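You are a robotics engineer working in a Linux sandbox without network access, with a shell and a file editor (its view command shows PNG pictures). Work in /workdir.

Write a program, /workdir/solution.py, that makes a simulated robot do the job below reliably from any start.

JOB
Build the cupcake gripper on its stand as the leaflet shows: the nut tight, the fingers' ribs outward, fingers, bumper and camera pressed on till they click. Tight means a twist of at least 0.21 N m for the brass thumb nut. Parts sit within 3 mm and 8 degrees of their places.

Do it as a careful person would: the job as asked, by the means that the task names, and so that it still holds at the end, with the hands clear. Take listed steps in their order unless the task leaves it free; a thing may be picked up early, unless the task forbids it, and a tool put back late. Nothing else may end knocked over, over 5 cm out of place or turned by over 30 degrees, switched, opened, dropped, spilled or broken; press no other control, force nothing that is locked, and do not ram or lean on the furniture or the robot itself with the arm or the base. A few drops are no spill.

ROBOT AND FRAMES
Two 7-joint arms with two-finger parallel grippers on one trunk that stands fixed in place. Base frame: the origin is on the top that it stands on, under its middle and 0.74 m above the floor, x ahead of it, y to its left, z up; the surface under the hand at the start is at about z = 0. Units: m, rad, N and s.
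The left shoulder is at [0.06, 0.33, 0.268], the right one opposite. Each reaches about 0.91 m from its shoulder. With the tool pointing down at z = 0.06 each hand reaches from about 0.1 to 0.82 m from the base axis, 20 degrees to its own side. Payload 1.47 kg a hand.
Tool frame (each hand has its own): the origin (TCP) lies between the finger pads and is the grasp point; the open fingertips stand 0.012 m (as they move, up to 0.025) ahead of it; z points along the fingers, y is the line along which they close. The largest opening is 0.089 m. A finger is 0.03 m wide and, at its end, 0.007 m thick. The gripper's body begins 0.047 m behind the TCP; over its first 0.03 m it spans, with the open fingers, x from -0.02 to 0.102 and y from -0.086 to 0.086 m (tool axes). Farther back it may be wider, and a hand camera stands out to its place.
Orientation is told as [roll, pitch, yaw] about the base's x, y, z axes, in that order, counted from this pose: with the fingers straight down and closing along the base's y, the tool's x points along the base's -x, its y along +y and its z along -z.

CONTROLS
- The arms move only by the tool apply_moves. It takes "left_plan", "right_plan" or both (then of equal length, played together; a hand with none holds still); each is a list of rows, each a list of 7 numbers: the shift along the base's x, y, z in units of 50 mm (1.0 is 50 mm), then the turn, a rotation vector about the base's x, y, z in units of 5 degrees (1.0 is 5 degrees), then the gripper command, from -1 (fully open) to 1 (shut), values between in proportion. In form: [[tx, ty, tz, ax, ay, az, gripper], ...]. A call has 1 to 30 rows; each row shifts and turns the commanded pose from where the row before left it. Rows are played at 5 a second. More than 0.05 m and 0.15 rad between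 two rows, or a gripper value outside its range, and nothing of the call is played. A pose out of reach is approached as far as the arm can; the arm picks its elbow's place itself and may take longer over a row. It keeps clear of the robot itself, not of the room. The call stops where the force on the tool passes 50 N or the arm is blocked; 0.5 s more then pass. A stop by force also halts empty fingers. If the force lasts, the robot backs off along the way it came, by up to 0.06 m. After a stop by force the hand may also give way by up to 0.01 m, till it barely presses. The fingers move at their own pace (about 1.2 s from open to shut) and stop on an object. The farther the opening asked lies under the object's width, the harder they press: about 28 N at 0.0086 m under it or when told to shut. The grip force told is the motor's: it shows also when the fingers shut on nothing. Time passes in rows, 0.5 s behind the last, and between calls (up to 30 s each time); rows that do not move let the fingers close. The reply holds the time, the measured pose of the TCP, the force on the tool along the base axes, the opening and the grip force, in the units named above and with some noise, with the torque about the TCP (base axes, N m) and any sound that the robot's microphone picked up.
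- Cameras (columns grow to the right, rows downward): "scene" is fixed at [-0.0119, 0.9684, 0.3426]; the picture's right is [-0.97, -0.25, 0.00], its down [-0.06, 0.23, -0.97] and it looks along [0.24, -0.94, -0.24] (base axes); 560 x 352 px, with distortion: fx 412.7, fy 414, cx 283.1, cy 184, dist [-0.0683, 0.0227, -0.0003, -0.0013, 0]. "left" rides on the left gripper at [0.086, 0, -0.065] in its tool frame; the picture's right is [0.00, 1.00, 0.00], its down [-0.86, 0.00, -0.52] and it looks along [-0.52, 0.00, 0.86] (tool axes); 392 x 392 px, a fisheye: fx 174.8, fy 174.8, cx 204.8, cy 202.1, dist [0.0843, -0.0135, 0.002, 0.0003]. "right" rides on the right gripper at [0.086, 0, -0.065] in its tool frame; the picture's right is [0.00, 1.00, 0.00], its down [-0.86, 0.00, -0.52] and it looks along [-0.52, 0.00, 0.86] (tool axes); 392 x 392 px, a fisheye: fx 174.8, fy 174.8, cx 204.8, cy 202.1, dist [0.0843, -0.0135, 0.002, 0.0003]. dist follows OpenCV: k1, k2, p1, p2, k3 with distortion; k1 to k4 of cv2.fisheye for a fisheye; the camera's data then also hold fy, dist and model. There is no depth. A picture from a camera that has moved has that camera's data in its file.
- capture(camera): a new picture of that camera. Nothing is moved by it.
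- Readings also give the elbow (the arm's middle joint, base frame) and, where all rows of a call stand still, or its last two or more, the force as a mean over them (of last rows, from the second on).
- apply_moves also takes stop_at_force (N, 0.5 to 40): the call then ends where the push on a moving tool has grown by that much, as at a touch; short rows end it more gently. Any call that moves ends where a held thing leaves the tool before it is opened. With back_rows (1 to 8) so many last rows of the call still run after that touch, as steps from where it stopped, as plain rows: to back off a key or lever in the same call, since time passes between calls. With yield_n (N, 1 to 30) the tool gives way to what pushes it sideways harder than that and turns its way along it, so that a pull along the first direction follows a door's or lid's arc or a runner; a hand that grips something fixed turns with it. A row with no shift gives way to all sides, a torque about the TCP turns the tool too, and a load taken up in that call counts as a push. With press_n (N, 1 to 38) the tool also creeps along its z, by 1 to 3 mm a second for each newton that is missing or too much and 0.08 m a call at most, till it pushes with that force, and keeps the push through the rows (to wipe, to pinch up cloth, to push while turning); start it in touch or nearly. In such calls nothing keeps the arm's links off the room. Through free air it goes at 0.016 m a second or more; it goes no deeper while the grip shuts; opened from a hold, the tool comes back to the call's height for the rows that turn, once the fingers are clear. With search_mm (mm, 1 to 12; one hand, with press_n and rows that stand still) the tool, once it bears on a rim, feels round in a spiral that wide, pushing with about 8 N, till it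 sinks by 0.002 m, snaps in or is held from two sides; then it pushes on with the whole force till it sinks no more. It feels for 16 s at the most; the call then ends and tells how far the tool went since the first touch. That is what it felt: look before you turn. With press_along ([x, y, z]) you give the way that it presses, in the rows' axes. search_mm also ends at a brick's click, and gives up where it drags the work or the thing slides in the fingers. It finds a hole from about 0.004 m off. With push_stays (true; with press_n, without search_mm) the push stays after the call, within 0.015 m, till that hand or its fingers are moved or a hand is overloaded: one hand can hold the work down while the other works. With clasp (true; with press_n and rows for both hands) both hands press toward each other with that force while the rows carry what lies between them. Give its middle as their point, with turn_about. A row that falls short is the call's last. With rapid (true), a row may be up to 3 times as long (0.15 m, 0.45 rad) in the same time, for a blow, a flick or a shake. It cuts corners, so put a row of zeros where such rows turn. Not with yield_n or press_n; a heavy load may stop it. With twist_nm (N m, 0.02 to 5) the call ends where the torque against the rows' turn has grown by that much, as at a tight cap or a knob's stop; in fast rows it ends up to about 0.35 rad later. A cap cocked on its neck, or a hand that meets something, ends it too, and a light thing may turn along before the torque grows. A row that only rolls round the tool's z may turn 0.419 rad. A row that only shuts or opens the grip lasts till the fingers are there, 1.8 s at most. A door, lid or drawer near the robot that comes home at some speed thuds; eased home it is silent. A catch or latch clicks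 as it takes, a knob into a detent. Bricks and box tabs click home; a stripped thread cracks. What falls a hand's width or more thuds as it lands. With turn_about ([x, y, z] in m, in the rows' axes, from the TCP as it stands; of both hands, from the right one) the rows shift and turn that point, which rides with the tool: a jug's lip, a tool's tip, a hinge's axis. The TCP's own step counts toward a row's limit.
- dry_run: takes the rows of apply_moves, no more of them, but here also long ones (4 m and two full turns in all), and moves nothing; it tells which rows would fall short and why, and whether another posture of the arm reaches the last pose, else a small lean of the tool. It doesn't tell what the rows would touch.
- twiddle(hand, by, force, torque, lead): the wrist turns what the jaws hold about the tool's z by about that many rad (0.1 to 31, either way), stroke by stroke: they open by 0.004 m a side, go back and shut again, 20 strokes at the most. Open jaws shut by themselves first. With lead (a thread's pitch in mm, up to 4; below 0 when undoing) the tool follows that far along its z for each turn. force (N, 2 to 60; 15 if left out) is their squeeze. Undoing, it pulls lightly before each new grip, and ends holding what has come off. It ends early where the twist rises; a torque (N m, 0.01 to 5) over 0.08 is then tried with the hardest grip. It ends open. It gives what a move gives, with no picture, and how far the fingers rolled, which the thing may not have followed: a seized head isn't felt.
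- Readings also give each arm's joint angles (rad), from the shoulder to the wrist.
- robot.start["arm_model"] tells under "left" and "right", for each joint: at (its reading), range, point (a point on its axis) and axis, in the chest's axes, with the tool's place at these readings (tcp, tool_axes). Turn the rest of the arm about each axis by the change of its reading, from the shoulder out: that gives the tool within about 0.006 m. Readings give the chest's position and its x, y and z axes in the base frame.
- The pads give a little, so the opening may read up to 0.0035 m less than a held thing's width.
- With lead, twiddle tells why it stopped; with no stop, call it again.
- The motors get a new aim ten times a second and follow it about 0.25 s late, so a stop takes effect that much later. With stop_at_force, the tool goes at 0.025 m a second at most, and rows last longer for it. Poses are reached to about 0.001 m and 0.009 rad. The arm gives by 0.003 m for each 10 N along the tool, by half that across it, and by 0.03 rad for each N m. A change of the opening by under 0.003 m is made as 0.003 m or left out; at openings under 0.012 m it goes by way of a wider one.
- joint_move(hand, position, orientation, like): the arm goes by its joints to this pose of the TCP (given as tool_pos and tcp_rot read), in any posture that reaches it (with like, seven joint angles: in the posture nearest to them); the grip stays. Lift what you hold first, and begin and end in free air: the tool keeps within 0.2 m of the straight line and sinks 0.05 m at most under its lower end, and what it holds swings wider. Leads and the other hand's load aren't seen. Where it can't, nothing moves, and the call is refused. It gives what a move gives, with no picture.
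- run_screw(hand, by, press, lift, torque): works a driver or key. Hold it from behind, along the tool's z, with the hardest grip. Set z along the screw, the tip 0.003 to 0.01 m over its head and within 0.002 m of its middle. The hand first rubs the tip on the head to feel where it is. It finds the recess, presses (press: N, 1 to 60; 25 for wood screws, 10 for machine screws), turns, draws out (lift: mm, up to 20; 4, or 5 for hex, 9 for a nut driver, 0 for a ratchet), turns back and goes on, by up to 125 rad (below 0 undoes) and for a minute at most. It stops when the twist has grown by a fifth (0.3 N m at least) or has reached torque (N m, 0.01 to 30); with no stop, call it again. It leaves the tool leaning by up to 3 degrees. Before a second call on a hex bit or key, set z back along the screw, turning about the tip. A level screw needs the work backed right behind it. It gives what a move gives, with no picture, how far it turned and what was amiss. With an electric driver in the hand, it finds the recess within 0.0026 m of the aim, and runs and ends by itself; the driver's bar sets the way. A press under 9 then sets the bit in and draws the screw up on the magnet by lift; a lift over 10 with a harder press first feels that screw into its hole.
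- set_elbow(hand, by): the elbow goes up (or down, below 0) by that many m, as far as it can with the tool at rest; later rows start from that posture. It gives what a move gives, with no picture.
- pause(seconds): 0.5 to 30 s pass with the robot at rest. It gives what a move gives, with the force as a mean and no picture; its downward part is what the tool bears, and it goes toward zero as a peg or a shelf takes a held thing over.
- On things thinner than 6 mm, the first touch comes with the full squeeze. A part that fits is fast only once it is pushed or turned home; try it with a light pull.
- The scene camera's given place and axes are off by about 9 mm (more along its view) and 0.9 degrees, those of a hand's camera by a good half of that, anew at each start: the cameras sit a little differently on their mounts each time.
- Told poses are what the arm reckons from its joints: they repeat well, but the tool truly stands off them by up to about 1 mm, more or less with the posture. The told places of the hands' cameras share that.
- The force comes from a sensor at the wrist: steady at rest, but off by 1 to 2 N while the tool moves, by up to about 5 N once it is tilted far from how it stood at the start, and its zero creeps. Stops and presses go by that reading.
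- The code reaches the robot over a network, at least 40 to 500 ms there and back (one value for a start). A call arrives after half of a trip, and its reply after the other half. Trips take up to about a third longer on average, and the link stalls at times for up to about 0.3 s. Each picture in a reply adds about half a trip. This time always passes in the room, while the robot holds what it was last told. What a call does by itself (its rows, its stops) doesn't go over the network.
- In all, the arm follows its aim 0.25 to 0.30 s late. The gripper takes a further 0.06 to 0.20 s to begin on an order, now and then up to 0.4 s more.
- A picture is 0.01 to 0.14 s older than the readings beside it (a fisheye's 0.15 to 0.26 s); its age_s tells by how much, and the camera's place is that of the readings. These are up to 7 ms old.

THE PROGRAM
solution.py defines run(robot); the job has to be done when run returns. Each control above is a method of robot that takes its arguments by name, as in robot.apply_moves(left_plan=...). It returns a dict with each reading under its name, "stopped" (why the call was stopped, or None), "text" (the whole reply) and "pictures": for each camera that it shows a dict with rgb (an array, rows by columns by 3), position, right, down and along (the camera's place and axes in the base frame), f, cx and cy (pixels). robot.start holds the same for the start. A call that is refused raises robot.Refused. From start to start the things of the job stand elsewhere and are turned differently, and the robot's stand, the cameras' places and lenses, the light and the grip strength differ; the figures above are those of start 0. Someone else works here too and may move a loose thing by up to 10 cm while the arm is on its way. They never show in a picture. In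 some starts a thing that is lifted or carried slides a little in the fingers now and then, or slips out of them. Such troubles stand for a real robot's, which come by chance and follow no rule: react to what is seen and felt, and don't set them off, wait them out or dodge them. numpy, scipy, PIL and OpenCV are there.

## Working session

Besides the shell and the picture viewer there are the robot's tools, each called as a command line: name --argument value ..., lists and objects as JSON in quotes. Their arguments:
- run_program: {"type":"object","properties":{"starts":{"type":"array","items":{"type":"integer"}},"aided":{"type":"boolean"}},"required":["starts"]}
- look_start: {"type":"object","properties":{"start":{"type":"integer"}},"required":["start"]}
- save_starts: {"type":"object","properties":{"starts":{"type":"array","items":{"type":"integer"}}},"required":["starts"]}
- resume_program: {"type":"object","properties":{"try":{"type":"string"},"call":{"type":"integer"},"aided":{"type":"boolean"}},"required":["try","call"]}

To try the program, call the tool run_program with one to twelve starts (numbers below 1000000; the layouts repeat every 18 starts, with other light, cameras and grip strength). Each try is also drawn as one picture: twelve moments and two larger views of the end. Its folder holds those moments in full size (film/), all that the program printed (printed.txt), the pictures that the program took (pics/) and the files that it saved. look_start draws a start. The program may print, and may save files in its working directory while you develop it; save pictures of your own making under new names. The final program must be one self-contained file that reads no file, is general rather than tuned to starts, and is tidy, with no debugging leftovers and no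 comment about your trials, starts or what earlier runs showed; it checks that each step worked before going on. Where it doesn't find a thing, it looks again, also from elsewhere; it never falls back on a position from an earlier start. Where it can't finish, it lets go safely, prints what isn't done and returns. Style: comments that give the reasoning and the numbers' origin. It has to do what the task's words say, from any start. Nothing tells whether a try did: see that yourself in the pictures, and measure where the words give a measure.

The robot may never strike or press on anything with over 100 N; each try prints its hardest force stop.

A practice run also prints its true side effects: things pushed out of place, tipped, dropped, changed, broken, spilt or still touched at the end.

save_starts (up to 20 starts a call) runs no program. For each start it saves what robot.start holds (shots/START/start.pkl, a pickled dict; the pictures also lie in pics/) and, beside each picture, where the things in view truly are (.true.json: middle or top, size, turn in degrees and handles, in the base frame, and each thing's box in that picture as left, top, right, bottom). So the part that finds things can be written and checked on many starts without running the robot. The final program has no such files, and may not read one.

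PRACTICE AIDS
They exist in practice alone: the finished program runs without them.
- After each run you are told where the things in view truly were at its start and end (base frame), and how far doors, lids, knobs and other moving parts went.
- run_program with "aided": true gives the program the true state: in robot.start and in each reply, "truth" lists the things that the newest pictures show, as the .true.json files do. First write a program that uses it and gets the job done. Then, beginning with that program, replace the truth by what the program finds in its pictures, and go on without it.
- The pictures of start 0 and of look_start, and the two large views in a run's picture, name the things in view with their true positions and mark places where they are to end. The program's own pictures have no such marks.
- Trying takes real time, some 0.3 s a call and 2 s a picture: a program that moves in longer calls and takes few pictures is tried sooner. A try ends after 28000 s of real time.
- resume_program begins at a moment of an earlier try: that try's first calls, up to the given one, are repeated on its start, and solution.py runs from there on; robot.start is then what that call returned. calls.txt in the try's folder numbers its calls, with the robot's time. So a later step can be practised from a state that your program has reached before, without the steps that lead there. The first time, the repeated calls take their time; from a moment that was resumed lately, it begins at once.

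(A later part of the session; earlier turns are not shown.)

```bash
cd /workdir; cat src/45_scene.py
```

```text
# --------------------------------------------------------------------------
# What is known of the table
# --------------------------------------------------------------------------

CELL = 0.02
CELLS = np.stack(np.meshgrid(np.arange(-0.24, 1.0, CELL), np.arange(-0.8, 0.81, CELL), [0.0], indexing='ij'), -1)[:, :, 0]
SIGHT_RANGE = 0.6       # from farther off the nut is under 8 pixels wide
WORKPLACE = 0.62        # radius about the stand; beyond it are other tables, with other jobs' parts
SURE = 0.95             # an outline that matches less well may be the wrong way round
CLOSE = 0.27            # from nearer than this a part's place is good to 1 or 2 mm


def blobs(patch, painted, kind):
    """The masks of the painted spots that aren't too small for a part of that kind."""
    labels, _ = ndimage.label(ndimage.binary_opening(painted))
    areas = np.bincount(labels.ravel())[1:] * patch.step ** 2
    return (labels == index + 1 for index in np.nonzero(areas > 0.15 * kind.shape.radius ** 2)[0])


class Scene:
    """The fixed things and the parts, kept up to date with every picture."""

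    def __init__(self):
        self.stand = self.leaflet = self.board = None
        self.board_matches, self.board_votes = [], 0
        self.parts = []
        self.seen = np.zeros(CELLS.shape[:2], bool)     # searched for parts
        self.votes = np.zeros(CELLS.shape[:2], int)     # above 0 where the pictures show table top

    @property
    def bare(self):
        return self.votes > 0

    def things(self, *without):
        fixed = [self.stand, self.board] + ([self.leaflet, Thing(BENCH, self.leaflet.pose)] if self.leaflet else [])
        return ROBOT_BODY + [t for t in fixed + self.parts if t and t not in without]

    def of_kind(self, kind, fitted=None):
        return [p for p in self.parts if p.kind is kind and fitted in (None, p.fitted)]

    def all_fitted(self, kind):
        return len(self.of_kind(kind, fitted=True)) == kind.count

    def missing(self):
        return [kind for kind in KINDS.values() if sum(not p.passed_over for p in self.of_kind(kind)) < kind.count]

    def in_range(self, points):
        return np.linalg.norm((points - self.stand.middle)[..., :2], axis=-1) < WORKPLACE

    def on_table(self, kind, spot):
        near = np.linalg.norm((CELLS - spot)[..., :2], axis=-1) < kind.shape.radius + 0.03
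        return self.bare[near].any() or self.level_at(spot)[0] > 0

    def tops(self):
        """What a dropped part may land on, the plate and the board: (frame, half sizes and height)."""
        plate = self.stand.pose @ flat(0, 0, 45 * DEG), np.array([6 * HOLE_PITCH, 6 * HOLE_PITCH, PLATE_TOP])
        return [plate] + ([(self.board.pose, BOARD.corners.max(0))] if self.board else [])

    def level_at(self, points, inset=0.0):
        """The height of what lies under points: of the table, the plate or the board."""
        return np.max([size[2] * (abs(carried(inverse(top), points)[..., :2]) < size[:2] - inset).all(-1)
                       for top, size in self.tops()], axis=0)

    def update(self, view, in_hand=None):
        """A held part that has turned in the jaws looks like one more on the table, so its kind isn't sought."""
        for part in [p for p in self.parts if not p.fitted]:
            if self.all_fitted(part.kind) or not self.follow(part, view) or not self.on_table(part.kind, part.middle):
                self.parts.remove(part)
        self.discover(view, [kind for kind in KINDS.values() if kind is not in_hand and not self.all_fitted(kind)])

    def find_board(self, view):
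        """One match may be chance, or a slot off where the board is partly hidden. So the place
        counts that most views agree on, two at the least; five settle it."""
        if self.board_votes < 5:
            score, pose = board_match(view, self.things(self.board))
            if score > 0.55 and self.in_range(pose[:3, 3]):
                self.board_matches.append((score, pose))
                self.board_votes, _, pose = max(
                    ((sum(np.linalg.norm((other - pose)[:3, 3]) < 0.015 for _, other in self.board_matches), score, pose)
                     for score, pose in self.board_matches), key=lambda match: match[:2])
                self.board = Thing(BOARD, pose) if self.board_votes > 1 else None

    def forget_doubtful(self, part):
        """A shadow, or a finger's black foot, is now and then taken for a part. Those next to a
        part that overlap it or are one too many are forgotten; a near look finds real ones again."""
        for other in [p for p in self.parts if p is not part and not p.fitted]:
            gap = other.distance(carried(part.pose, part.kind.skin)).min()
            if gap < -2 * MM or (gap < 0.08 and len(self.of_kind(other.kind)) > other.kind.count):
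                self.parts.remove(other)

    def sight(self, view, kind, spot, without=None, level=0.0, around=0.03):
        half, others = kind.shape.radius + around, self.things(without)
        if level == PLATE_TOP and 'white' in kind.paints:
            return PlateSight(view, spot, half, others, self.tops()[0][0])
        return Sight(view, spot, half, kind.paints, others, level)

    def follow(self, part, view):
        """Corrects a part's pose by a view; False if that shows it isn't there."""
        kind, distance = part.kind, np.linalg.norm(part.middle - view.eye)
        if distance > SIGHT_RANGE or (part.middle - view.eye) @ view.pose[:3, 2] < 0.3 * distance:
            return True
        sight = self.sight(view, kind, part.middle, part, self.level_at(part.middle)[0])
        match, visible = sight.agreement(kind.shape, part.pose)
        # The plate's holes, or a view from under 24 degrees up, tell no more than that it is still there.
        coarse = isinstance(sight, PlateSight) or view.eye[2] - part.middle[2] < 0.4 * distance
        if coarse and part.seen_from <= CLOSE and (match > 0.65 or visible < 0.6):
            return True
        # A glint on something black can pass for a white part in shade, but not twice from near by.
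        exposed = sight.agreement(kind.shape, part.pose, strict=True)[1]
        if distance < CLOSE and not part.sights and visible < 0.5 * exposed > 0.25:
            return False
        distance /= min(1, visible + 0.3)       # a view of half of it is worth less
        if visible < 0.4 or distance > max(part.seen_from, 0.2):
            return visible * (0.45 - match) < 0.15      # the more of it shows, the better it has to match
        pose = refine([sight], kind.shape, part.pose, freedoms_of(kind, part.pose))[0]
        refined = sight.agreement(kind.shape, pose, strict=True)[0]
        if match < 0.6 or (refined > 0.88 and part.apart(pose) > 4 * MM):       # it has been moved
            part.sights = []
        # One picture can mislead: from afar, end-on, in shade or with a glint. So which way round
        # the part lies is decided anew, together with the best near picture so far.
        sights = [sight] + part.sights
        if refined < SURE or distance < 0.8 * part.seen_from:
            rests = {kind.rest_of(part.pose), *([] if part.handled else kind.usual)}
            pose = self.recognise(sights, kind, part.middle, sorted(rests))
        if pose is None:        # what was only made out from afar has to stand up to a near look
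            return visible * (0.6 - match) < 0.15 and not distance < CLOSE < part.seen_from
        part.pose, part.seen_from = kind.twin(pose, part.pose), distance
        if distance < CLOSE:
            part.sights = [max(sights, key=lambda s: s.agreement(kind.shape, pose)[0])]
        return True

    def follow_hub(self, view):
        """The hub has about 2 degrees of play on the stand, and all that is on it turns along."""
        riders, axis = [p for p in self.parts if p.fitted and p.kind.name != 'camera'], self.stand.pose
        whole = Shape(*[Piece(carried(inverse(axis) @ p.pose, piece.corners) / MM, piece.paint)
                        for p in riders for piece in p.shape.pieces])
        sight = Sight(view, riders[0].middle, 0.095, ['orange'], self.things(*riders), riders[0].pose[2, 3])
        pose = refine([sight], whole, axis)[0]
        play = yaw_of(inverse(axis) @ pose)
        if sight.agreement(whole, pose)[0] > 0.55 and abs(play) < 6 * DEG:
            for rider in riders:
                rider.pose = axis @ flat(0, 0, play) @ inverse(axis) @ rider.pose

    def shows_fitted(self, part, view):
        """False if a view shows that a fitted part isn't in its place."""
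        self.follow_hub(view)
        sight = self.sight(view, part.kind, part.middle, part, level=part.pose[2, 3] + 0.012)
        match, visible = sight.agreement(part.shape, part.pose)
        return match > 0.5 or visible < 0.2

    def shows_seated(self, kind, seat, view):
        """Whether a view plainly shows a part in a seat, and not on the rim 13 mm above it."""
        sight = self.sight(view, kind, Thing(kind.shape, seat).middle, level=seat[2, 3] + 0.012)
        (match, visible), (on_rim, _) = (sight.agreement(kind.shape, shifted(seat, z * EZ)) for z in (0, 13 * MM))
        return visible > 0.3 and match > max(0.7, on_rim)

    def recognise(self, sights, kind, spot, rests):
        """The pose of a part near a spot, or None; the first picture is the newest.
        Rests other than those given must fit clearly better."""
        pose, cost = identify(sights, kind, spot, rests)
        others = [r for r in range(len(kind.rests)) if r not in rests]
        near = np.linalg.norm(spot - sights[0].patch.view.eye) < CLOSE
        match = sights[0].agreement(kind.shape, pose, strict=True)[0]
        if others and match > 0.45 and (near or match < 0.7):
            other, other_cost = identify(sights, kind, spot, others)
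            pose = other if other_cost < 0.7 * cost else pose
        pose = self.bedded(sights, kind, pose) if near else pose
        match, visible = sights[0].agreement(kind.shape, pose, strict=True)
        return pose if match > 0.7 and visible > 0.45 else None

    def bedded(self, sights, kind, pose):
        """A part that lies partly over the board or the plate leans on its edge, with its centre
        of mass as low as can be. The edges' places are known to about 5 mm."""
        for _ in range(3):
            points, centre = carried(pose, kind.skin), carried(pose, kind.mass_centre)[0]
            lifts = self.level_at(points, 5 * MM) - points[:, 2]
            if abs(lifts.max()) < 4 * MM:
                break
            gains = np.column_stack([np.ones(len(points)), np.cross(points - centre, EZ)[:, :2]])
            rise, *tilt = linprog([1, 0, 0], -gains, -lifts, bounds=[(None, None), (-0.3, 0.3), (-0.3, 0.3)]).x
            pose = frame(turn([*tilt, 0]), centre + rise * EZ) @ shifted(pose, -centre)
            pose = refine(sights, kind.shape, pose, freedoms_of(kind, pose))[0]
        return pose

    def discover(self, view, kinds):
        """Looks for new parts: about as much paint as one or a few would show, with table around it."""
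        patch, free = map_of(view, 12 * MM, view.eye[2] / 200, self.things())
        points = patch.points(*np.indices(free.shape)[::-1])
        free &= (np.linalg.norm(points - view.eye, axis=-1) < SIGHT_RANGE) & self.in_range(points)
        table, blue = (patch.evidence(paint) > 0.5 for paint in ('table', 'blue'))
        self.note_cells(patch, free, table)
        for kind in kinds:
            for blob in blobs(patch, free & (patch.evidence(kind.paints[0]) > 0.5), kind):
                away = cv2.distanceTransform((~blob).astype(np.uint8), cv2.DIST_L2, 3) * patch.step
                around = free & (away > 6 * MM) & (away < 25 * MM)
                if blob.sum() * patch.step ** 2 > 10 * kind.shape.radius ** 2 or table[around].sum() < 0.5 * around.sum() + 5:
                    continue
                if kind.name == 'camera' and (free & blue)[away < 6 * MM].sum() > 0.1 * blob.sum():     # a finger's foot
                    continue
                spot = patch.points(*np.argwhere(blob & free).mean(0)[::-1]) if (blob & free).any() else None
                if spot is not None and self.on_table(kind, spot) and self.admit(view, kind, spot):
                    free &= ~patch.cover(self.parts[-1:], 4 * MM)

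    def discover_raised(self, view, top, size):
        """Looks for the missing parts on one of the tops, where it is near the camera."""
        for kind in self.missing():
            whole = self.sight(view, kind, top[:3, 3], level=size[2], around=0.1)
            points = whole.patch.on_level(size[2] + 12 * MM)
            wanted = (self.level_at(points, -0.02) == size[2]) & (np.linalg.norm(points - view.eye, axis=-1) < CLOSE)
            for blob in blobs(whole.patch, wanted & ((whole.evidence * whole.free)[..., 0] > 0.7), kind):
                self.admit(view, kind, points[blob].mean(0), size[2])

    def admit(self, view, kind, spot, level=0.0):
        """Takes up a new part near a spot, if its outline fits and there is room for it."""
        rests = range(len(kind.rests)) if level else kind.usual
        pose = self.recognise([self.sight(view, kind, spot, level=level)], kind, spot, rests)
        if pose is None or gaps(carried(pose[None], kind.skin), 0, self.things(), table=False)[0] <= -8 * MM:
            return False
        self.parts.append(Part(kind, pose, max(np.linalg.norm(spot - view.eye), 0.2)))
        return True

    def note_cells(self, patch, free, brown):
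        """A lamp's glare gives the floor the table's colour, with a white spot in it. So brown only counts
        where it joins the stand's surroundings or known table, and the floor's yellow counts thrice against it."""
        cols, rows = np.round(patch.spots(CELLS.reshape(-1, 3) + 12 * MM * EZ)).astype(int).T.reshape(2, *self.seen.shape)
        inside = (np.minimum(cols, rows) >= 0) & (np.maximum(cols, rows) < patch.size)
        at = rows[inside], cols[inside]
        known = self.bare | (np.linalg.norm(CELLS - self.stand.pose[:3, 3], axis=-1) < 0.16)
        areas = ndimage.label(ndimage.binary_opening(free & brown, iterations=2))[0][at]
        joined = np.isin(areas, areas[known[inside]]) & (areas > 0)
        whole = cv2.distanceTransform(free.astype(np.uint8), cv2.DIST_L2, 3) * patch.step > CELL / 2
        self.seen[inside] |= whole[at] & (joined | (areas == 0))
        self.votes[inside] += joined - 3 * (free & ~brown & (patch.evidence('brass') > 0))[at]

    def clearance(self, *without):
        """How far each cell is from the nearest thing, up to 0.13 m."""
        points = CELLS.reshape(-1, 1, 3) + 8 * MM * EZ
        return gaps(points, 0, self.things(*without), 0.13, table=False).reshape(CELLS.shape[:2])

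    def free_spots(self, part):
        """Other places to set a part down: on the table, with room around them, near the stand.
        Those within 0.2 m of a column come last, since the robot's guard may keep a hand from them."""
        room = self.clearance(part)
        on_table = ndimage.binary_erosion(ndimage.binary_fill_holes(self.bare | (room < 0.04)), iterations=3)
        cramped = sum(np.linalg.norm(CELLS - column.pose[:3, 3], axis=-1) < 0.2 for column in ROBOT_BODY[1:])
        scores = room - 0.25 * np.linalg.norm(CELLS - self.stand.pose[:3, 3], axis=-1) - 0.3 * cramped
        good = on_table & (room > part.kind.shape.radius + 0.015) & (CELLS[..., 0] > 0.15) \
            & (np.linalg.norm(CELLS, axis=-1) < 0.65) & (np.linalg.norm(CELLS - part.middle, axis=-1) > 0.05)
        spots = []
        for cell in CELLS[good][np.argsort(-scores[good])]:
            if len(spots) < 6 and all(np.linalg.norm(cell - spot) > 0.09 for spot in spots):
                spots.append(cell)
        return spots
```

```bash
cd /workdir; diff -r bak/src_037 src | grep -v '^[<>] *$' | head -250; cat src/70_body.py
```

```text
diff -r bak/src_037/00_head.py src/00_head.py
12c12,13
<             down and taken anew; one that has slipped out is searched for.
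---
>             down and taken anew; one that has slipped out is searched for, also on the parts
>             board and on the stand's plate.
diff -r bak/src_037/10_geometry.py src/10_geometry.py
6c6
< from scipy.optimize import least_squares
---
> from scipy.optimize import least_squares, linprog
diff -r bak/src_037/20_shapes.py src/20_shapes.py
35c35
< BUMPER = Shape(rod(16, (0, 17), 'green'))
---
> BUMPER = Shape(rod(16, (0, 17), 'green'), rod(4.3, (0, 0.2), 'black', sides=12))      # body, the stud's hole
diff -r bak/src_037/25_kinds.py src/25_kinds.py
38c38
<         reversible = len({p.paint for p in self.shape.pieces}) == 1 and self.name != 'bumper'
---
>         reversible = len({p.paint for p in self.shape.pieces}) == 1
101a102,103
>         self.askew = False          # the last grip found it wider than it seemed
>         self.passed_over = False    # no move was found for it, so it may be something else
diff -r bak/src_037/30_view.py src/30_view.py
80a81,85
>     def on_level(self, height):
>         """Where each pixel's line of sight meets a level plane."""
>         rays = self.points(*np.indices(self.shown.shape)[::-1]) - self.view.eye
>         return self.view.eye + rays * (height - self.view.eye[2]) / np.minimum(rays[..., 2:], -MM)
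diff -r bak/src_037/35_fit.py src/35_fit.py
14c14
<         self.paints, self.softness = paints, 0.9 * pixel / self.patch.step
---
>         self.paints, self.level, self.softness = paints, level, 0.9 * pixel / self.patch.step
54a55,70
> class PlateSight(Sight):
>     """On the grey plate a white part shows only by its brass and by the holes that it hides. So a
>     square of the grid counts as white unless its hole is darker than all around it. The holes
>     only show that well from within 35 degrees of straight above."""
>     def __init__(self, view, centre, half, others, plate):
>         super().__init__(view, centre, half, ['white', 'brass'], others, PLATE_TOP)
>         cells = np.floor(carried(inverse(plate), self.patch.on_level(PLATE_TOP))[..., :2] / HOLE_PITCH) + 0.5
>         holes = plate[:3, 3] + PLATE_TOP * EZ + HOLE_PITCH * cells @ plate[:3, :2].T
>         ring = [view.colours(holes + 5 * MM * turn(a * EZ) @ EX)[0].mean(-1) for a in np.arange(0, 360, 60) * DEG]
>         hidden = ramp(view.colours(holes)[0].mean(-1) / (np.min(ring, axis=0) + 1), 0.75, 0.95)
>         holed = (abs(cells).max(-1) < 6) & (abs(cells).min(-1) < 5)     # the corners have screws
>         holed &= np.linalg.norm(holes - view.eye, axis=-1) * np.cos(35 * DEG) < view.eye[2] - PLATE_TOP
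>         self.evidence[holed, 0], self.free[holed, 0] = hidden[holed], self.free[holed, 1]
91c107
< def identify(sights, kind, spot, rests, level=0.0):
---
> def identify(sights, kind, spot, rests):
98c114
<             pose, gain = sights[0].best_shift(kind.shape, kind.lying(rest, spot, yaw, level))
---
>             pose, gain = sights[0].best_shift(kind.shape, kind.lying(rest, spot, yaw, sights[0].level))
diff -r bak/src_037/45_scene.py src/45_scene.py
14a15,21
> def blobs(patch, painted, kind):
>     """The masks of the painted spots that aren't too small for a part of that kind."""
>     labels, _ = ndimage.label(ndimage.binary_opening(painted))
>     areas = np.bincount(labels.ravel())[1:] * patch.step ** 2
>     return (labels == index + 1 for index in np.nonzero(areas > 0.15 * kind.shape.radius ** 2)[0])
23c30,34
<         self.bare = np.zeros(CELLS.shape[:2], bool)     # seen to be table top
---
>         self.votes = np.zeros(CELLS.shape[:2], int)     # above 0 where the pictures show table top
>     @property
>     def bare(self):
>         return self.votes > 0
36c47
<         return [kind for kind in KINDS.values() if len(self.of_kind(kind)) < kind.count]
---
>         return [kind for kind in KINDS.values() if sum(not p.passed_over for p in self.of_kind(kind)) < kind.count]
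40a52,65
>     def on_table(self, kind, spot):
>         near = np.linalg.norm((CELLS - spot)[..., :2], axis=-1) < kind.shape.radius + 0.03
>         return self.bare[near].any() or self.level_at(spot)[0] > 0
>     def tops(self):
>         """What a dropped part may land on, the plate and the board: (frame, half sizes and height)."""
>         plate = self.stand.pose @ flat(0, 0, 45 * DEG), np.array([6 * HOLE_PITCH, 6 * HOLE_PITCH, PLATE_TOP])
>         return [plate] + ([(self.board.pose, BOARD.corners.max(0))] if self.board else [])
>     def level_at(self, points, inset=0.0):
>         """The height of what lies under points: of the table, the plate or the board."""
>         return np.max([size[2] * (abs(carried(inverse(top), points)[..., :2]) < size[:2] - inset).all(-1)
>                        for top, size in self.tops()], axis=0)
44c69
<             if self.all_fitted(part.kind) or not self.follow(part, view):
---
>             if self.all_fitted(part.kind) or not self.follow(part, view) or not self.on_table(part.kind, part.middle):
68,69c93,97
<     def sight(self, view, kind, spot, without=None, level=0.0):
<         return Sight(view, spot, kind.shape.radius + 0.03, kind.paints, self.things(without), level)
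---
>     def sight(self, view, kind, spot, without=None, level=0.0, around=0.03):
>         half, others = kind.shape.radius + around, self.things(without)
>         if level == PLATE_TOP and 'white' in kind.paints:
>             return PlateSight(view, spot, half, others, self.tops()[0][0])
>         return Sight(view, spot, half, kind.paints, others, level)
76c104
<         sight = self.sight(view, kind, part.middle, part)
---
>         sight = self.sight(view, kind, part.middle, part, self.level_at(part.middle)[0])
77a106,109
>         # The plate's holes, or a view from under 24 degrees up, tell no more than that it is still there.
>         coarse = isinstance(sight, PlateSight) or view.eye[2] - part.middle[2] < 0.4 * distance
>         if coarse and part.seen_from <= CLOSE and (match > 0.65 or visible < 0.6):
>             return True
136a169
>         pose = self.bedded(sights, kind, pose) if near else pose
139a173,186
>     def bedded(self, sights, kind, pose):
>         """A part that lies partly over the board or the plate leans on its edge, with its centre
>         of mass as low as can be. The edges' places are known to about 5 mm."""
>         for _ in range(3):
>             points, centre = carried(pose, kind.skin), carried(pose, kind.mass_centre)[0]
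>             lifts = self.level_at(points, 5 * MM) - points[:, 2]
>             if abs(lifts.max()) < 4 * MM:
>                 break
>             gains = np.column_stack([np.ones(len(points)), np.cross(points - centre, EZ)[:, :2]])
>             rise, *tilt = linprog([1, 0, 0], -gains, -lifts, bounds=[(None, None), (-0.3, 0.3), (-0.3, 0.3)]).x
>             pose = frame(turn([*tilt, 0]), centre + rise * EZ) @ shifted(pose, -centre)
>             pose = refine(sights, kind.shape, pose, freedoms_of(kind, pose))[0]
>         return pose
148,150c195
<             labels, _ = ndimage.label(ndimage.binary_opening(free & (patch.evidence(kind.paints[0]) > 0.5)))
<             for index in np.nonzero(np.bincount(labels.ravel())[1:] * patch.step ** 2 > 0.15 * kind.shape.radius ** 2)[0]:
<                 blob = labels == index + 1
---
>             for blob in blobs(patch, free & (patch.evidence(kind.paints[0]) > 0.5), kind):
158,160c203
<                 pose = None if spot is None else self.recognise([self.sight(view, kind, spot)], kind, spot, kind.usual)
<                 if pose is not None and gaps(carried(pose[None], kind.skin), 0, self.things(), table=False)[0] > -8 * MM:
<                     self.parts.append(Part(kind, pose, max(np.linalg.norm(spot - view.eye), 0.2)))
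---
>                 if spot is not None and self.on_table(kind, spot) and self.admit(view, kind, spot):
163,164c206,227
<     def note_cells(self, patch, free, table):
<         cols, rows = np.round(patch.spots(CELLS.reshape(-1, 3) + 12 * MM * EZ)).astype(int).T
---
>     def discover_raised(self, view, top, size):
>         """Looks for the missing parts on one of the tops, where it is near the camera."""
>         for kind in self.missing():
>             whole = self.sight(view, kind, top[:3, 3], level=size[2], around=0.1)
>             points = whole.patch.on_level(size[2] + 12 * MM)
>             wanted = (self.level_at(points, -0.02) == size[2]) & (np.linalg.norm(points - view.eye, axis=-1) < CLOSE)
>             for blob in blobs(whole.patch, wanted & ((whole.evidence * whole.free)[..., 0] > 0.7), kind):
>                 self.admit(view, kind, points[blob].mean(0), size[2])
>     def admit(self, view, kind, spot, level=0.0):
>         """Takes up a new part near a spot, if its outline fits and there is room for it."""
>         rests = range(len(kind.rests)) if level else kind.usual
>         pose = self.recognise([self.sight(view, kind, spot, level=level)], kind, spot, rests)
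>         if pose is None or gaps(carried(pose[None], kind.skin), 0, self.things(), table=False)[0] <= -8 * MM:
>             return False
>         self.parts.append(Part(kind, pose, max(np.linalg.norm(spot - view.eye), 0.2)))
>         return True
>     def note_cells(self, patch, free, brown):
>         """A lamp's glare gives the floor the table's colour, with a white spot in it. So brown only counts
>         where it joins the stand's surroundings or known table, and the floor's yellow counts thrice against it."""
>         cols, rows = np.round(patch.spots(CELLS.reshape(-1, 3) + 12 * MM * EZ)).astype(int).T.reshape(2, *self.seen.shape)
165a229,232
>         at = rows[inside], cols[inside]
>         known = self.bare | (np.linalg.norm(CELLS - self.stand.pose[:3, 3], axis=-1) < 0.16)
>         areas = ndimage.label(ndimage.binary_opening(free & brown, iterations=2))[0][at]
>         joined = np.isin(areas, areas[known[inside]]) & (areas > 0)
167,168c234,235
<         for cells, mask in ((self.seen, whole), (self.bare, free & table)):
<             cells.ravel()[inside] |= mask[rows[inside], cols[inside]]
---
>         self.seen[inside] |= whole[at] & (joined | (areas == 0))
>         self.votes[inside] += joined - 3 * (free & ~brown & (patch.evidence('brass') > 0))[at]
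diff -r bak/src_037/60_plan.py src/60_plan.py
284c284,285
<         """Fit the part if that can be done now; else turn it toward upright; else move it into the open."""
---
>         """Fit the part if that can be done now; else turn it toward upright; else move it into the open.
>         One that has landed on something isn't seen as well, so it is first fetched down to the table."""
286c287,290
<         move = self.fitting(part, step, seats) if rest == 0 else None
---
>         if (part.pose - part.kind.rests[rest])[2] @ np.r_[part.kind.mass_centre, 1] > 2 * MM:
>             move = self.rough_move(part, step, seats)
>         else:
>             move = self.fitting(part, step, seats) if rest == 0 else None
diff -r bak/src_037/80_job.py src/80_job.py
22a23,24
>         self.searches = 0       # for the part that is now wanted
>         self.dropped = set()    # the names of the kinds of which a part has fallen
79,80c81,83
<     def lookout(self, hand, target, distance, yaw, lean=0.0):
<         """A posture in which a hand's camera has a free sight of a target, and its cost; or None."""
---
>     def lookout(self, hand, target, distance, yaw, lean=0.0, toward=None):
>         """A posture in which a hand's camera has a free sight of a target, and its cost; or None.
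>         The fingers lean toward a given direction, or else away from the shoulder."""
82,83c85,86
<         outward = unit((target - arm.shoulder) * (1, 1, 0))
<         rot = turn(lean * np.cross(outward, EZ)) @ turn(yaw * EZ) @ FINGERS_DOWN
---
>         toward = target - arm.shoulder if toward is None else toward
>         rot = turn(lean * unit(np.cross(toward, EZ))) @ turn(yaw * EZ) @ FINGERS_DOWN
100c103
<     def look_at(self, target, distance):
---
>     def look_at(self, target, distance, leans=(0, 25, -25, 45), toward=None):
102c105
<         for lean in np.array([0, 25, -25, 45]) * DEG:
---
>         for lean in np.array(leans) * DEG:
104c107
<                        for found in [self.lookout(hand, target, distance, yaw, lean)] if found]
---
>                        for found in [self.lookout(hand, target, distance, yaw, lean, toward)] if found]
182,184c185,186
<     def search(self, enough, near, distances=(0.4, 0.28)):
<         """Looks over the parts of the table that haven't been seen, near a place first, till
<         `enough` holds; then once more over all of it from lower down."""
---
>     def search(self, enough, near, distance):
>         """Looks over the parts of the table that haven't been seen, near a place first, till `enough` holds."""
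188,200c190,212
<         for distance in distances:
<             if distance != distances[0]:        # what is sought may have been taken for something else from afar
<                 scene.parts = [p for p in scene.parts if p.fitted or p.seen_from < CLOSE]
<             for _ in range(25):
<                 if enough():
<                     return True
<                 # Parts lie on the table, so only cells within 0.2 m of some that are known to be of it count.
<                 wanted = ~scene.seen & (scene.clearance() > 0.015) & ndimage.binary_dilation(scene.bare, iterations=10)
<                 if not (wanted * worth).any():
<                     break
<                 target = CELLS[np.unravel_index((wanted * blurred(wanted * worth, 4)).argmax(), wanted.shape)]
<                 self.look_at(target, distance)
<                 scene.seen |= np.linalg.norm(CELLS - target, axis=-1) < 0.07
---
>         for _ in range(25):
>             # Parts lie on the table, so only cells within 0.2 m of some that are known to be of it count.
>             wanted = ~scene.seen & (scene.clearance() > 0.015) & ndimage.binary_dilation(scene.bare, iterations=10)
>             if enough() or not (wanted * worth).any():
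>                 break
>             target = CELLS[np.unravel_index((wanted * blurred(wanted * worth, 4)).argmax(), wanted.shape)]
>             self.look_at(target, distance)
>             scene.seen |= np.linalg.norm(CELLS - target, axis=-1) < 0.07
>     def search_tops(self, enough):
>         """Looks on the board, and on the plate from all round, to see in under the hub."""
>         for top, size in self.scene.tops()[::-1]:
>             around = (0.11, 45) if size[2] == PLATE_TOP else (0.06, 180)
>             for angle in np.arange(0, 360, around[1]) * DEG:
>                 view = not enough() and self.look_at(carried(top, around[0] * turn(angle * EZ) @ EX)[0], 0.22)


# --------------------------------------------------------------------------
# The robot's calls, in frames
# --------------------------------------------------------------------------

class Body:
    """Each arm's told poses are off by about 1 mm; `bias` brings both into one frame at the stand."""

    def __init__(self, robot):
        self.robot, self.reading = robot, robot.start
        self.arms = {hand: Arm(robot.start, hand) for hand in HANDS}
        self.asked = dict.fromkeys(HANDS, OPEN)     # the openings last asked for
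        self.correction = dict.fromkeys(HANDS, np.eye(4))
        self.bias = dict.fromkeys(HANDS, np.zeros(3))
        self.hues = {}      # of the table in each camera's first picture, which shows most of it
        self.clicked = False

    def call(self, name, **arguments):
        self.reading = getattr(self.robot, name)(**arguments)
        self.clicked |= any(line.startswith('heard') and ('snap' in line or 'click' in line)
                            for line in self.reading['text'].splitlines())
        return self.reading['stopped']

    def tool(self, hand):
        rot = Rotation.from_euler('xyz', self.reading[hand + '_tcp_rot']).as_matrix() @ FINGERS_DOWN
        return frame(rot, self.reading[hand + '_tool_pos'] - self.bias[hand])

    def joints(self, hand):
        return np.array(self.reading[hand + '_joint angles'])

    def width(self, hand):
        return self.reading[hand + '_width']

    def squeeze(self, hand):
        return self.reading[hand + '_grasp_force']

    def off(self, hand, pose):
        """How far the tool is from a pose, a turn counting by what it moves 0.06 m away."""
        tool = self.tool(hand)
        return max(np.linalg.norm(tool[:3, 3] - pose[:3, 3]), 0.06 * np.linalg.norm(rotation_between(tool, pose)))

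    def play(self, hand, twists, **options):
        """Plays rows of (shift, turn) in m and rad; gives why it stopped early, or None."""
        grip = float(np.clip(1 - 2 * self.asked[hand] / OPEN, -1, 1))
        rows = [[*map(float, twist / np.repeat([0.05, 5 * DEG], 3)), grip] for twist in twists]
        for first in range(0, len(rows), 30):
            stopped = self.call('apply_moves', **{hand + '_plan': rows[first:first + 30]}, **options)
            if stopped:
                return stopped
        return None

    def move(self, hand, *poses, step=0.015, **options):
        """Straight moves from pose to pose. A last row at rest lets the arm, which lags by 0.3 s, catch up."""
        way = through([self.tool(hand), *poses], step)
        twists = [np.r_[b[:3, 3] - a[:3, 3], rotation_between(a, b)] for a, b in zip(way, way[1:])]
        return self.play(hand, twists + [np.zeros(6)], **options)

    def settle(self, hand, pose, **options):
        """A move ends up to 1.5 mm off; one or two more bring that to about 0.5 mm."""
        for _ in range(3):
            stopped = self.move(hand, pose, **options)
            if stopped or self.off(hand, pose) < 0.6 * MM:
                break
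        return stopped

    def set_jaws(self, hand, opening):
        if opening != self.asked[hand]:
            self.asked[hand] = opening
            self.play(hand, np.zeros((3, 6)))

    def swing(self, hand, posture):
        """Moves the joints to a posture, in legs so short that the robot takes each straight.
        Gives why it stopped early, or None."""
        start = self.joints(hand)
        for q in np.linspace(start, posture, int(abs(posture - start)[:6].max() / 0.9) + 2)[1:]:
            tools = self.arms[hand].chain(np.linspace(self.joints(hand), q, 9)[1:])[0]
            angles = Rotation.from_matrix(tools[-1, :3, :3] @ FINGERS_DOWN).as_euler('xyz')
            try:
                stopped = self.call('joint_move', hand=hand, position=(tools[-1, :3, 3] + self.bias[hand]).tolist(),
                                    orientation=angles.tolist(), like=q.tolist())
            except self.robot.Refused:
                # Moves by the joints are refused with wide margins: lead the tool along the same way.
                stopped = self.move(hand, *tools, stop_at_force=15) or (self.off(hand, tools[-1]) > 0.01 and 'it fell short')
            if stopped:
                return stopped
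        return None

    def balls(self, hand, posture):
        """An arm with its open hand as balls that the other must keep out of: (middles, radii)."""
        tool, balls = self.arms[hand].links(posture)
        points = carried(tool[0], hand_points(OPEN)[0][::6])
        return np.vstack([balls[0], points]), np.r_[LINK_RADII, np.full(len(points), 25 * MM)] + GUARD

    def view(self, hand, picture=None):
        """A new picture of a hand's camera (or one of this moment), with the robot's own parts marked."""
        view = View(picture or self.robot.capture(camera=hand)['pictures'][hand], self.hues.get(hand))
        view.hand = hand
        self.hues.setdefault(hand, view.hue)
        for side in HANDS:
            view.own += gripper_things(self.tool(side), self.width(side), BARE_PALM if side == hand else PALM)
            view.own += [Thing(LINK_BALL, frame(pos=p)) for p in self.arms[side].links(self.joints(side))[1][0, :-2]]
        return self.corrected(view)

    def corrected(self, view):
        view.pose = shifted(view.told @ self.correction[view.hand], -self.bias[view.hand])
        return view
```

```bash
cd /workdir; ls runs | tail -20; cat dev/t.sh; grep -n "BENCH" src/*.py; sed -n 1,78p src/20_shapes.py
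```

```text
044_start95
044_start96
045_start87
045_start88
046_start89
046_start90
046_start91
046_start92
046_start93
046_start94
046_start95
046_start96
047_start100
047_start101
047_start102
047_start103
047_start104
047_start97
047_start98
047_start99
#!/bin/bash
W=330 /workdir/dev/tr.sh $1 $2 $3 | sed 's/ r \[[^]]*\]//; s/Tz [-0-9.]*//; s/the right tool went since the first touch/went/; s/the left tool went since the first touch/went/; s/press_=\[0,0,-1\] //; s/apply //; s/stop_a=/s/; s/ d=\[0.0,0.0,0.0\]//; s/ g=[-0-9.]*//; s/ (right hand)//; s/ (left hand)//; s/hardest press of.*far: [0-9]*//' | grep -v "^[0-9]* joint" | cut -c1-${W:-170}
src/20_shapes.py:23:BENCH = Shape(box((250, 1000), (-1200, 1200), (0, 120), 'wood'), box((520, 1000), (-1200, 1200), (120, 400), 'wood'))
src/45_scene.py:37:        fixed = [self.stand, self.board] + ([self.leaflet, Thing(BENCH, self.leaflet.pose)] if self.leaflet else [])


# --------------------------------------------------------------------------
# The things. Sizes are in mm, measured on the parts, the stand and the robot.
# Each part's frame has its origin under its middle, z up as it sits when built.
# --------------------------------------------------------------------------

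HOLE_PITCH = 152 / 12 * MM  # the stand's 152 mm plate has 12 x 12 holes
PLATE_TOP = 12 * MM
SLOT_RADIUS = 45 * MM       # of the hub's four slots, and so of mounts and fingers
PEG_RADIUS = 80 * MM        # of the camera's peg

# The stand's x axis runs along its bracket, over a corner of the plate.
BRACKET = box((0, 92), (-12.5, 12.5), (34, 40), 'metal')
STAND = Shape(slab([(107.8, 0), (0, 107.8), (-107.8, 0), (0, -107.8)], (0, 12), 2, 'metal'),
              rod(35, (12, 20), 'metal'), rod(25, (20, 50), 'metal'), rod(32, (50, 66), 'metal'),
              rod(11.3, (66, 80), 'metal', sides=4), rod(4, (80, 122), 'metal', sides=8),
              BRACKET, rod(4, (40, 50), 'metal', at=(80, 0), sides=8))
BOARD = Shape(box((-112, 112), (-33, 33), (0, 15), 'wood'))
# The leaflet is a card that leans back over its foot; its x axis points from its front to its back.
LEAFLET = Shape(slab([(0, 0), (193, 0), (145, 265), (138, 265)], (-210, 210), 1, 'white'))
# Behind the leaflet the table ends; a higher bench with tools on it follows (same frame).
BENCH = Shape(box((250, 1000), (-1200, 1200), (0, 120), 'wood'), box((520, 1000), (-1200, 1200), (120, 400), 'wood'))

HUB = Shape(box((-62.5, 62.5), (-17, 17), (0, 15), 'orange'),
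            box((-17, 17), (-62.5, 62.5), (0, 15), 'orange'),
            rod(40.5, (0, 15), 'orange', sides=4))
MOUNT = Shape(box((-9, 9), (-6, 6), (0, 13), 'white'),             # peg for the hub's slot
              box((-13, 13), (-11.75, 11.75), (13, 29), 'white'),  # body
              box((-28, -13), (-6, 6), (13, 19), 'white'),         # tongue, under the disc
              box((-6, 6), (-4, 4), (29, 38), 'white'),            # peg for the finger
              box((13, 22.5), (-3, 3), (18, 24), 'brass'))         # hose fitting
DISC = Shape(rod(28, (0, 9), 'red', sides=32))
NUT = Shape(rod(9, (0, 6), 'brass'), rod(14.6, (6, 16), 'brass'))
BUMPER = Shape(rod(16, (0, 17), 'green'), rod(4.3, (0, 0.2), 'black', sides=12))      # body, the stud's hole
CAMERA = Shape(rod(12, (0, 37), 'black'), rod(8.5, (37, 43), 'metal', sides=12),
               rod(6, (42.8, 43), 'black', sides=12))       # body, lens ring, glass
# A finger bends toward -x; these are (z, smooth side, tips of the ribs).
FINGER_PROFILE = [(11, -12, 10.5), (45, -12, 3.7), (60, -13.8, -0.5), (77, -17.3, -5.8)]
FINGER = Shape(box((-12, 12), (-12, 12), (0, 11), 'black'),
               *[slab([(a[1], a[0]), (a[2], a[0]), (b[1], b[0]), (b[2], b[0])], (-10, 10), 1, 'blue')
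                 for a, b in zip(FINGER_PROFILE, FINGER_PROFILE[1:])])

# The robot's camera mast between the arms, and an arm's foot and column.
MAST = Shape(rod(52, (0, 45), 'black', sides=12), box((-40, 40), (-35, 35), (45, 80), 'black'),
             box((-105, 70), (-32, 32), (75, 115), 'black'),
             slab([(-12, 110), (38, 110), (-155, 830), (-205, 830)], (-22, 22), 1, 'black'),
             box((-260, -60), (-90, 90), (760, 950), 'black'))
COLUMN = Shape(rod(63, (0, 10), 'white', sides=16), rod(47, (10, 330), 'white', sides=16),
               box((-95, -40), (-15, 15), (15, 50), 'white'))

# The gripper in its tool frame, and one jaw with its links, counted from the pad's tip.
OPEN = 0.0887
CAMERA_AT = np.array([86, 0, -65]) * MM
PAD_HALF_WIDTH, PAD_LENGTH = 15 * MM, 37 * MM
PALM = Shape(Piece([(x * sx, y * sy, z) for x, y, z in ((24, 49, -49), (35, 49, -135), (37, 38, -160))
                    for sx in (-1, 1) for sy in (-1, 1)], 'white'),
             box((-58, -30), (-16, 16), (-119, -83), 'black'),
             slab([(73, -78), (101, -63), (113, -85), (86, -100)], (-18, 18), 1, 'black'),
             slab([(36, -128), (36, -117), (80, -88), (86, -98)], (-12, 12), 1, 'black'))
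BARE_PALM = Shape(PALM.pieces[0])        # without the camera
JAW = Shape(slab([(0, 0), (7, 0), (11, -37), (0, -37)], (-15, 15), 0, 'black'),
            Piece([(s * x, y, z) for x, y, z in ((15, 0, -37), (15, 14, -37), (15, 22, -50), (15, 0, -54),
                                                 (8, 46, -74), (8, 42, -84)) for s in (-1, 1)], 'black'))


def tip_ahead(opening):
    """How far the fingertips stand ahead of the TCP: they swing on 55 mm links."""
    return np.sqrt(0.055 ** 2 - (opening / 2 - 0.0089) ** 2) - 0.030


def jaw_frames(opening):
    return [frame(np.diag([side, side, 1.0]), (0, side * opening / 2, tip_ahead(opening)))
            for side in (1, -1)]


def gripper_things(tool, opening, palm=PALM):
    return [Thing(palm, tool)] + [Thing(JAW, tool @ jaw) for jaw in jaw_frames(opening)]
```

```bash
cd /workdir; for r in runs/037_*; do echo $r $(ls $r/pics/*.png 2>/dev/null | wc -l) $(wc -l < $r/calls.txt); done; for r in runs/047_*; do echo $r $(ls $r/pics/*.png 2>/dev/null | wc -l) $(wc -l < $r/calls.txt); done
```

```text
runs/037_start110 82 576
runs/037_start111 80 529
runs/037_start112 91 475
runs/037_start113 76 522
runs/037_start114 87 584
runs/037_start115 81 606
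runs/037_start116 78 529
runs/037_start117 77 528
runs/037_start118 88 635
runs/037_start119 83 590
runs/037_start120 84 588
runs/037_start121 90 604
runs/047_start100 132 923
runs/047_start101 2638 13539
runs/047_start102 169 868
runs/047_start103 148 957
runs/047_start104 160 968
runs/047_start97 138 969
runs/047_start98 214 1325
runs/047_start99 4065 20138
```

```bash
cd /workdir; cat runs/047_start104/printed.txt | cut -c1-220 | head -80; ls runs/047_start104; sed -n 440,480p runs/047_start104/calls.txt | cut -c1-260
```

```text
[146] Trying again: the mount is not where it was.
[186] Trying again: the mount is not where it was.
[240] Trying again: FORCED disc plate [279.0, -70.0, 17.0] tilt 0.
[449] Trying again: the nut is no longer held as it was.
[460] Trying again: the right arm stopped on its way: stopped (right hand): the force on the tool passed its limit at 50 N (the readings are from after the stop); the commanded pose is now the measured one.
[461] Trying again: the right arm stopped on its way: stopped (right hand): the force on the tool passed its limit at 56 N (the readings are from after the stop); the commanded pose is now the measured one.
[464] Trying again: the right arm stopped on its way: stopped (right hand): the force on the tool passed its limit at 50 N (the readings are from after the stop); the commanded pose is now the measured one.
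[469] Trying again: the right arm stopped on its way: stopped (right hand): the force on the tool passed its limit at 50 N (the readings are from after the stop); the commanded pose is now the measured one.
[474] Trying again: the nut is not where it was.
[652] Trying again: the nut slid off its place.
[675] Trying again: the nut slid off its place.
[703] Trying again: the nut slid off its place.
[726] Trying again: the nut slid off its place.
[752] Trying again: the nut slid off its place.
[775] Trying again: the nut slid off its place.
[801] Trying again: the nut slid off its place.
[826] Trying again: the nut slid off its place.
[855] Trying again: the nut slid off its place.
[868] Trying again: the nut is not where it was.
[887] Trying again: the left arm stopped on its way: stopped (left hand): the held thing left the tool; the commanded pose is now the measured one.
[963] Not finished, since the nut did not get tight. Left to do: fit 1 x bumper, fit 4 x finger, fit 1 x camera, tighten the nut.
[968] calls 968 pics 159 cpu 348
calls.txt
dev.pkl
film
film.png
pics
printed.txt
solution.py
trace.txt
440 868.5 s joint_move
441 868.7 s capture
442 871.5 s joint_move
443 874.1 s joint_move
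444 876.1 s apply_moves
445 876.3 s capture
446 879.5 s apply_moves
447 881.5 s apply_moves
448 883.4 s apply_moves
449 885.0 s apply_moves
450 888.3 s apply_moves
451 890.7 s apply_moves
452 892.1 s joint_move
453 892.3 s capture
454 895.1 s joint_move
455 897.3 s joint_move
456 897.5 s capture
457 905.6 s joint_move
458 909.2 s joint_move
459 910.5 s joint_move
460 911.6 s joint_move
461 916.3 s joint_move
462 921.0 s joint_move
463 922.4 s joint_move
464 923.8 s joint_move
465 929.1 s joint_move
466 930.3 s joint_move
467 936.9 s joint_move
468 938.0 s joint_move
469 939.2 s joint_move
470 947.8 s joint_move
471 950.2 s joint_move
472 952.5 s joint_move
473 954.3 s apply_moves
474 954.5 s capture
475 956.4 s joint_move
476 958.8 s joint_move
477 961.1 s joint_move
478 962.6 s apply_moves
479 962.9 s capture
480 965.4 s joint_move
```

```bash
cd /workdir; cat dev/rep.py; cat dev/hook.py; cat dev/build.py
```

```text
exec(open('/workdir/dev/load.py').read())
import time
_h=open('/workdir/dev/hook.py').read(); exec(_h[_h.index('def _restore'):_h.index('def _after')]); exec(_h[_h.index('def _ps'):_h.index('def _saw')])
def loadrun(r): return pickle.load(open(glob.glob(f'/workdir/runs/{r}*')[0]+'/dev.pkl','rb'))
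class Fake:
    class Refused(Exception): pass
    def __init__(s,st): s.start={**st['reading'],**st['start']}
def job_at(st):
    j=Job(Fake(st)); _restore(j,st); return j
def entry(D,n): return min(D['log'],key=lambda e:abs(e['n']-n))
def replay(e):
    j=job_at(e['state']); j.robot.capture=lambda camera:{'pictures':{camera:e['pic']}}
    return j,j.view(e['hand'])
def panel(s,things,N=300,gain=1.0):
    z=max(1,round(N/s.patch.size)); a=cv2.resize(overlay(s.patch,things,zoom=z+1,gain=gain),(N,N),interpolation=cv2.INTER_AREA)
    e=np.zeros((s.patch.size,)*2+(3,)); e[...,1]=s.evidence[...,0]; e[...,2]=s.evidence[...,-1] if len(s.paints)>1 else 0; e[...,0]=0.6*(1-s.weight[...,0])
    return [a,cv2.resize((e*255).astype('u1'),(N,N),interpolation=cv2.INTER_NEAREST)]
def lab(im,t):
    im=np.ascontiguousarray(im); cv2.putText(im,t,(3,14),0,0.45,(255,255,255),1); return im
def truth_parts(e,name=None):
    return [Part(*truepose(t),0) for t in e['truth'] or [] if any(n in t['name'] for n in KINDS) and 'leaf' not in t['name'] and (name is None or truepose(t)[0].name==name)]
def _pi(k,p): return k.pinches.index(p) if p in k.pinches else -1


# ======== development hook ========
import pickle, time, traceback, json, os
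_T=open('trace.txt','w'); _LOG=[]; _N=[0]; _STATES={}; _J=[None]; _T0=time.process_time()
def _tr(*a):
    print(*a,file=_T,flush=True)
class _Wrap:
    def __init__(s,r): s._r=r; s.start=r.start; s.Refused=r.Refused; s.truth=r.start.get('truth')
    def __getattr__(s,name):
        f=getattr(s._r,name)
        def g(**k):
            _N[0]+=1
            try: r=f(**k)
            except s.Refused as e:
                _N[0]-=1; _tr(_N[0],name,'REFUSED',e,k.get('hand'),np.round(k.get('position',0),3),np.round(k.get('like',0),2)); raise
            if name=='capture':
                s.truth=r.get('truth'); _tr(_N[0],'capture',k['camera']); return r
            h=k.get('hand') or ('left' if 'left_plan' in k else 'right')
            o={a:b for a,b in k.items() if 'plan' not in a and a not in('hand','position','orientation','like')}
            if h+'_plan' in k:
                P=np.array(k[h+'_plan']); o['n']=len(P); o['d']=(P[:,:3].sum(0)*50).round(1).tolist(); o['g']=round(float(P[0,6]),2)
            if 'like' in k: o['dq']=round(float(abs(np.array(k['like'])-r[h+'_joint angles']).max()),2); o['q']=np.round(r[h+'_joint angles'],1).tolist()
            ex=[l.replace('the force on the tool changed by as much as was asked','FORCE').split('; the commanded')[0][:150] for l in r['text'].split('\n') if not l.startswith(('left_','right_','chest','time_s')) and 'joints allow' not in l]
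            if h+'_tool_pos' in r:
                _tr(_N[0],name[:5],h[0],' '.join(f'{a[:6]}={b}' for a,b in o.items()),'p',(np.array(r[h+'_tool_pos'])*1000).round(1).tolist(),'r',np.degrees(r[h+'_tcp_rot']).round(1).tolist(),'F',r[h+'_contact_force'],'Tz',r[h+'_ft_torque'][2],'w',round(r[h+'_width']*1000,1),r[h+'_grasp_force'],*ex)
            else: _tr(_N[0],name,ex)
            return r
        return g
def _state(j):
    s=j.scene; b=j.body
    return pickle.loads(pickle.dumps(dict(stand=s.stand and s.stand.pose,leaflet=s.leaflet and s.leaflet.pose,board=s.board and s.board.pose,seen=s.seen,bare=s.bare,votes=s.votes,
        parts=[(p.kind.name,{k:v for k,v in vars(p).items() if k not in('kind','shape','sights')}) for p in s.parts],
        held=j.held and (j.held[0],j.held[1].kind.name,_pi(j.held[1].kind,j.held[2]),j.held[3]),
        body={k:v for k,v in vars(b).items() if k not in('robot','arms','reading')},reading={k:v for k,v in b.reading.items() if k not in('pictures',)},
        job={k:v for k,v in vars(j).items() if k not in('robot','body','scene','held','last_visit')},start={k:j.robot.start[k] for k in('arm_model','chest position','chest axes')})))
def _restore(j,st):
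    s=j.scene
    s.stand,s.leaflet,s.board=[None if st[k] is None else Thing(S,st[k]) for k,S in(('stand',STAND),('leaflet',LEAFLET),('board',BOARD))]
    s.board_votes=5*(s.board is not None)
    s.seen,s.votes=st['seen'].copy(),st.get('votes',st['bare']).astype(int); s.parts=[]
    for n,d in st['parts']:
        p=Part(KINDS[n],d['pose'],0); vars(p).update(d); s.parts.append(p)
    vars(j.body).update(st['body']); j.body.reading=st['reading']; vars(j).update(st['job'])
    h=st['held']; j.held=h and (h[0],Part(KINDS[h[1]],np.eye(4),0),KINDS[h[1]].pinches[h[2]],h[3])
def _after(cls,name,fn):
    old=getattr(cls,name)
    def new(self,*a,**k):
        r=old(self,*a,**k); fn(self,r,*a,**k); return r
    setattr(cls,name,new)
def _before(cls,name,fn):
    old=getattr(cls,name)
    def new(self,*a,**k):
        fn(self,*a,**k); return old(self,*a,**k)
    setattr(cls,name,new)
def _ps(p): return f"{p.kind.name}@{(p.middle*1000).round(1).tolist()} y{yaw_of(p.pose)/DEG:.0f} r{p.kind.rest_of(p.pose)} d{p.seen_from:.2f}"
def _err(p,truth):
    T=[t for t in truth or [] if t['name'].endswith(p.kind.name) or (p.kind.name in('hub','disc','nut') and p.kind.name in t['name'])]
    if not T: return ''
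    t=min(T,key=lambda t:np.linalg.norm(t['centre']-p.middle))
    return f" truth{((t['centre']-p.middle)*1000).round(1).tolist()} yaw{t['yaw']} tilt{t['tilt']}"
def _saw(b,v,hand,picture=None):
    j=_J[0]; _LOG.append(dict(n=_N[0],hand=hand,pic=v.data,state=_state(j),truth=j.robot.truth))
_after(Body,'view',_saw)
def _held_err(j,v,hand):
    if j.held:
        h,p,_,g=j.held; q=Part(p.kind,j.body.tool(h)@inverse(g),0); _tr('    HELD',_ps(q),'tilt%.0f'%(np.arccos(q.pose[2,2].clip(-1,1))/DEG),_err(q,j.robot.truth))
_after(Body,'view',lambda b,v,hand,picture=None:_held_err(_J[0],v,hand))
_old_update=Scene.update
def _update(s,v,*a):
    was={p:p.pose for p in s.parts}; t=time.process_time(); _old_update(s,v,*a); truth=_J[0].robot.truth
    for p in was:
        if p not in s.parts: _tr('    - lost',_ps(p))
    for p in s.parts:
        if p not in was: _tr('    + new',_ps(p),_err(p,truth))
        elif was[p] is not p.pose and (p.seen_from<0.2 or np.linalg.norm(p.pose-was[p])>0.3): _tr('    ~',_ps(p),'by %.1f'%(1000*np.linalg.norm(carried(p.pose,p.shape.corners)-carried(was[p],p.shape.corners),axis=1).max()),_err(p,truth))
    if time.process_time()-t>4: _tr('    update %.1fs'%(time.process_time()-t))
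Scene.update=_update
def _chosen(j,r,step):
    p,m=r; lean=np.arccos(-m.take.tool[2,2].clip(-1,1))/DEG
    _tr(f"CHOSE {_ps(p)} {m.take.hand} pinch{_pi(p.kind,m.pinch)} lean{lean:.0f} open{m.take.opening*1000:.0f} cost{m.take.cost:.1f}/{m.leave.cost:.1f} final={m.final} goal{(m.goal[:3,3]*1000).round(1).tolist()} cpu{time.process_time()-_T0:.0f}")
_after(Job,'choose',_chosen)
def _mark(j,step):
    _STATES[_N[0]]=_state(j); _tr('STATE',_N[0],step.kind.name)
_before(Job,'choose',_mark)
_after(Job,'find_stand',lambda j,r:_tr('STAND',(j.scene.stand.pose[:2,3]*1000).round(1),round(yaw_of(j.scene.stand.pose)/DEG,1),'bias',(j.body.bias['left']*1000).round(1),'corr',[(c[:3,3]*1000).round(1).tolist() for c in j.body.correction.values()],'leaflet',j.scene.leaflet and j.scene.leaflet.pose[:2,3].round(3),'board',j.scene.board and j.scene.board.pose[:2,3].round(3)))
_after(Scene,'shows_fitted',lambda s,r,part,view:_tr('INSPECT',r,_ps(part),np.round(np.array(s.sight(view,part.kind,part.middle,part,level=part.pose[2,3]+0.012).agreement(part.shape,part.pose),float),2),_err(part,_J[0].robot.truth),'hub',_ps(s.of_kind(KINDS['hub'],True)[0]),_err(s.of_kind(KINDS['hub'],True)[0],_J[0].robot.truth)))
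_print=print
def print(*a,**k):
    if 'file' not in k: _print('PRINT',*a,file=_T,flush=True); a=(f'[{_N[0]}]',)+a
    _print(*a,**k)
_old_init=Job.__init__
def _init(j,robot):
    st=None
    if RESUME:
        st=pickle.load(open(f'/workdir/runs/{RESUME[0]}/dev.pkl','rb'))['states'][RESUME[1]]; robot.start.update(st['start']); _N[0]=RESUME[1]
    _old_init(j,robot); _J[0]=j
    if st: _restore(j,st)
Job.__init__=_init
if RESUME: Job.survey=lambda j:None
if STOP:
    def _stop(j,step):
        if step.kind.name==STOP: raise GiveUp('dev stop')
    _before(Job,'fit',_stop)
_run=run
def run(robot):
    try: _run(_Wrap(robot))
    except Exception: print(traceback.format_exc()[-1500:])
    finally:
        print('calls',_N[0],'pics',len(_LOG),'cpu %.0f'%(time.process_time()-_T0)); pickle.dump(dict(log=_LOG,states=_STATES,end=_state(_J[0])),open('dev.pkl','wb'))
import glob,sys
a=sys.argv[1:]
s=''.join(open(f).read() for f in sorted(glob.glob('/workdir/src/[0-9]*.py')))
if 'final' not in a:
    res=[x[7:].split(':') for x in a if x.startswith('resume=')]; stop=[x[5:] for x in a if x.startswith('stop=')]
    s+=f"\n\nRESUME={(res[0][0],int(res[0][1])) if res else None!r}\nSTOP={stop[0] if stop else None!r}\n"+open('/workdir/dev/hook.py').read()
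    for x in a:
        if x.startswith('extra='): s+=open(x[6:]).read()
compile(s,'solution.py','exec'); open('/workdir/solution.py','w').write(s); print(len(s.splitlines()),'lines')
```

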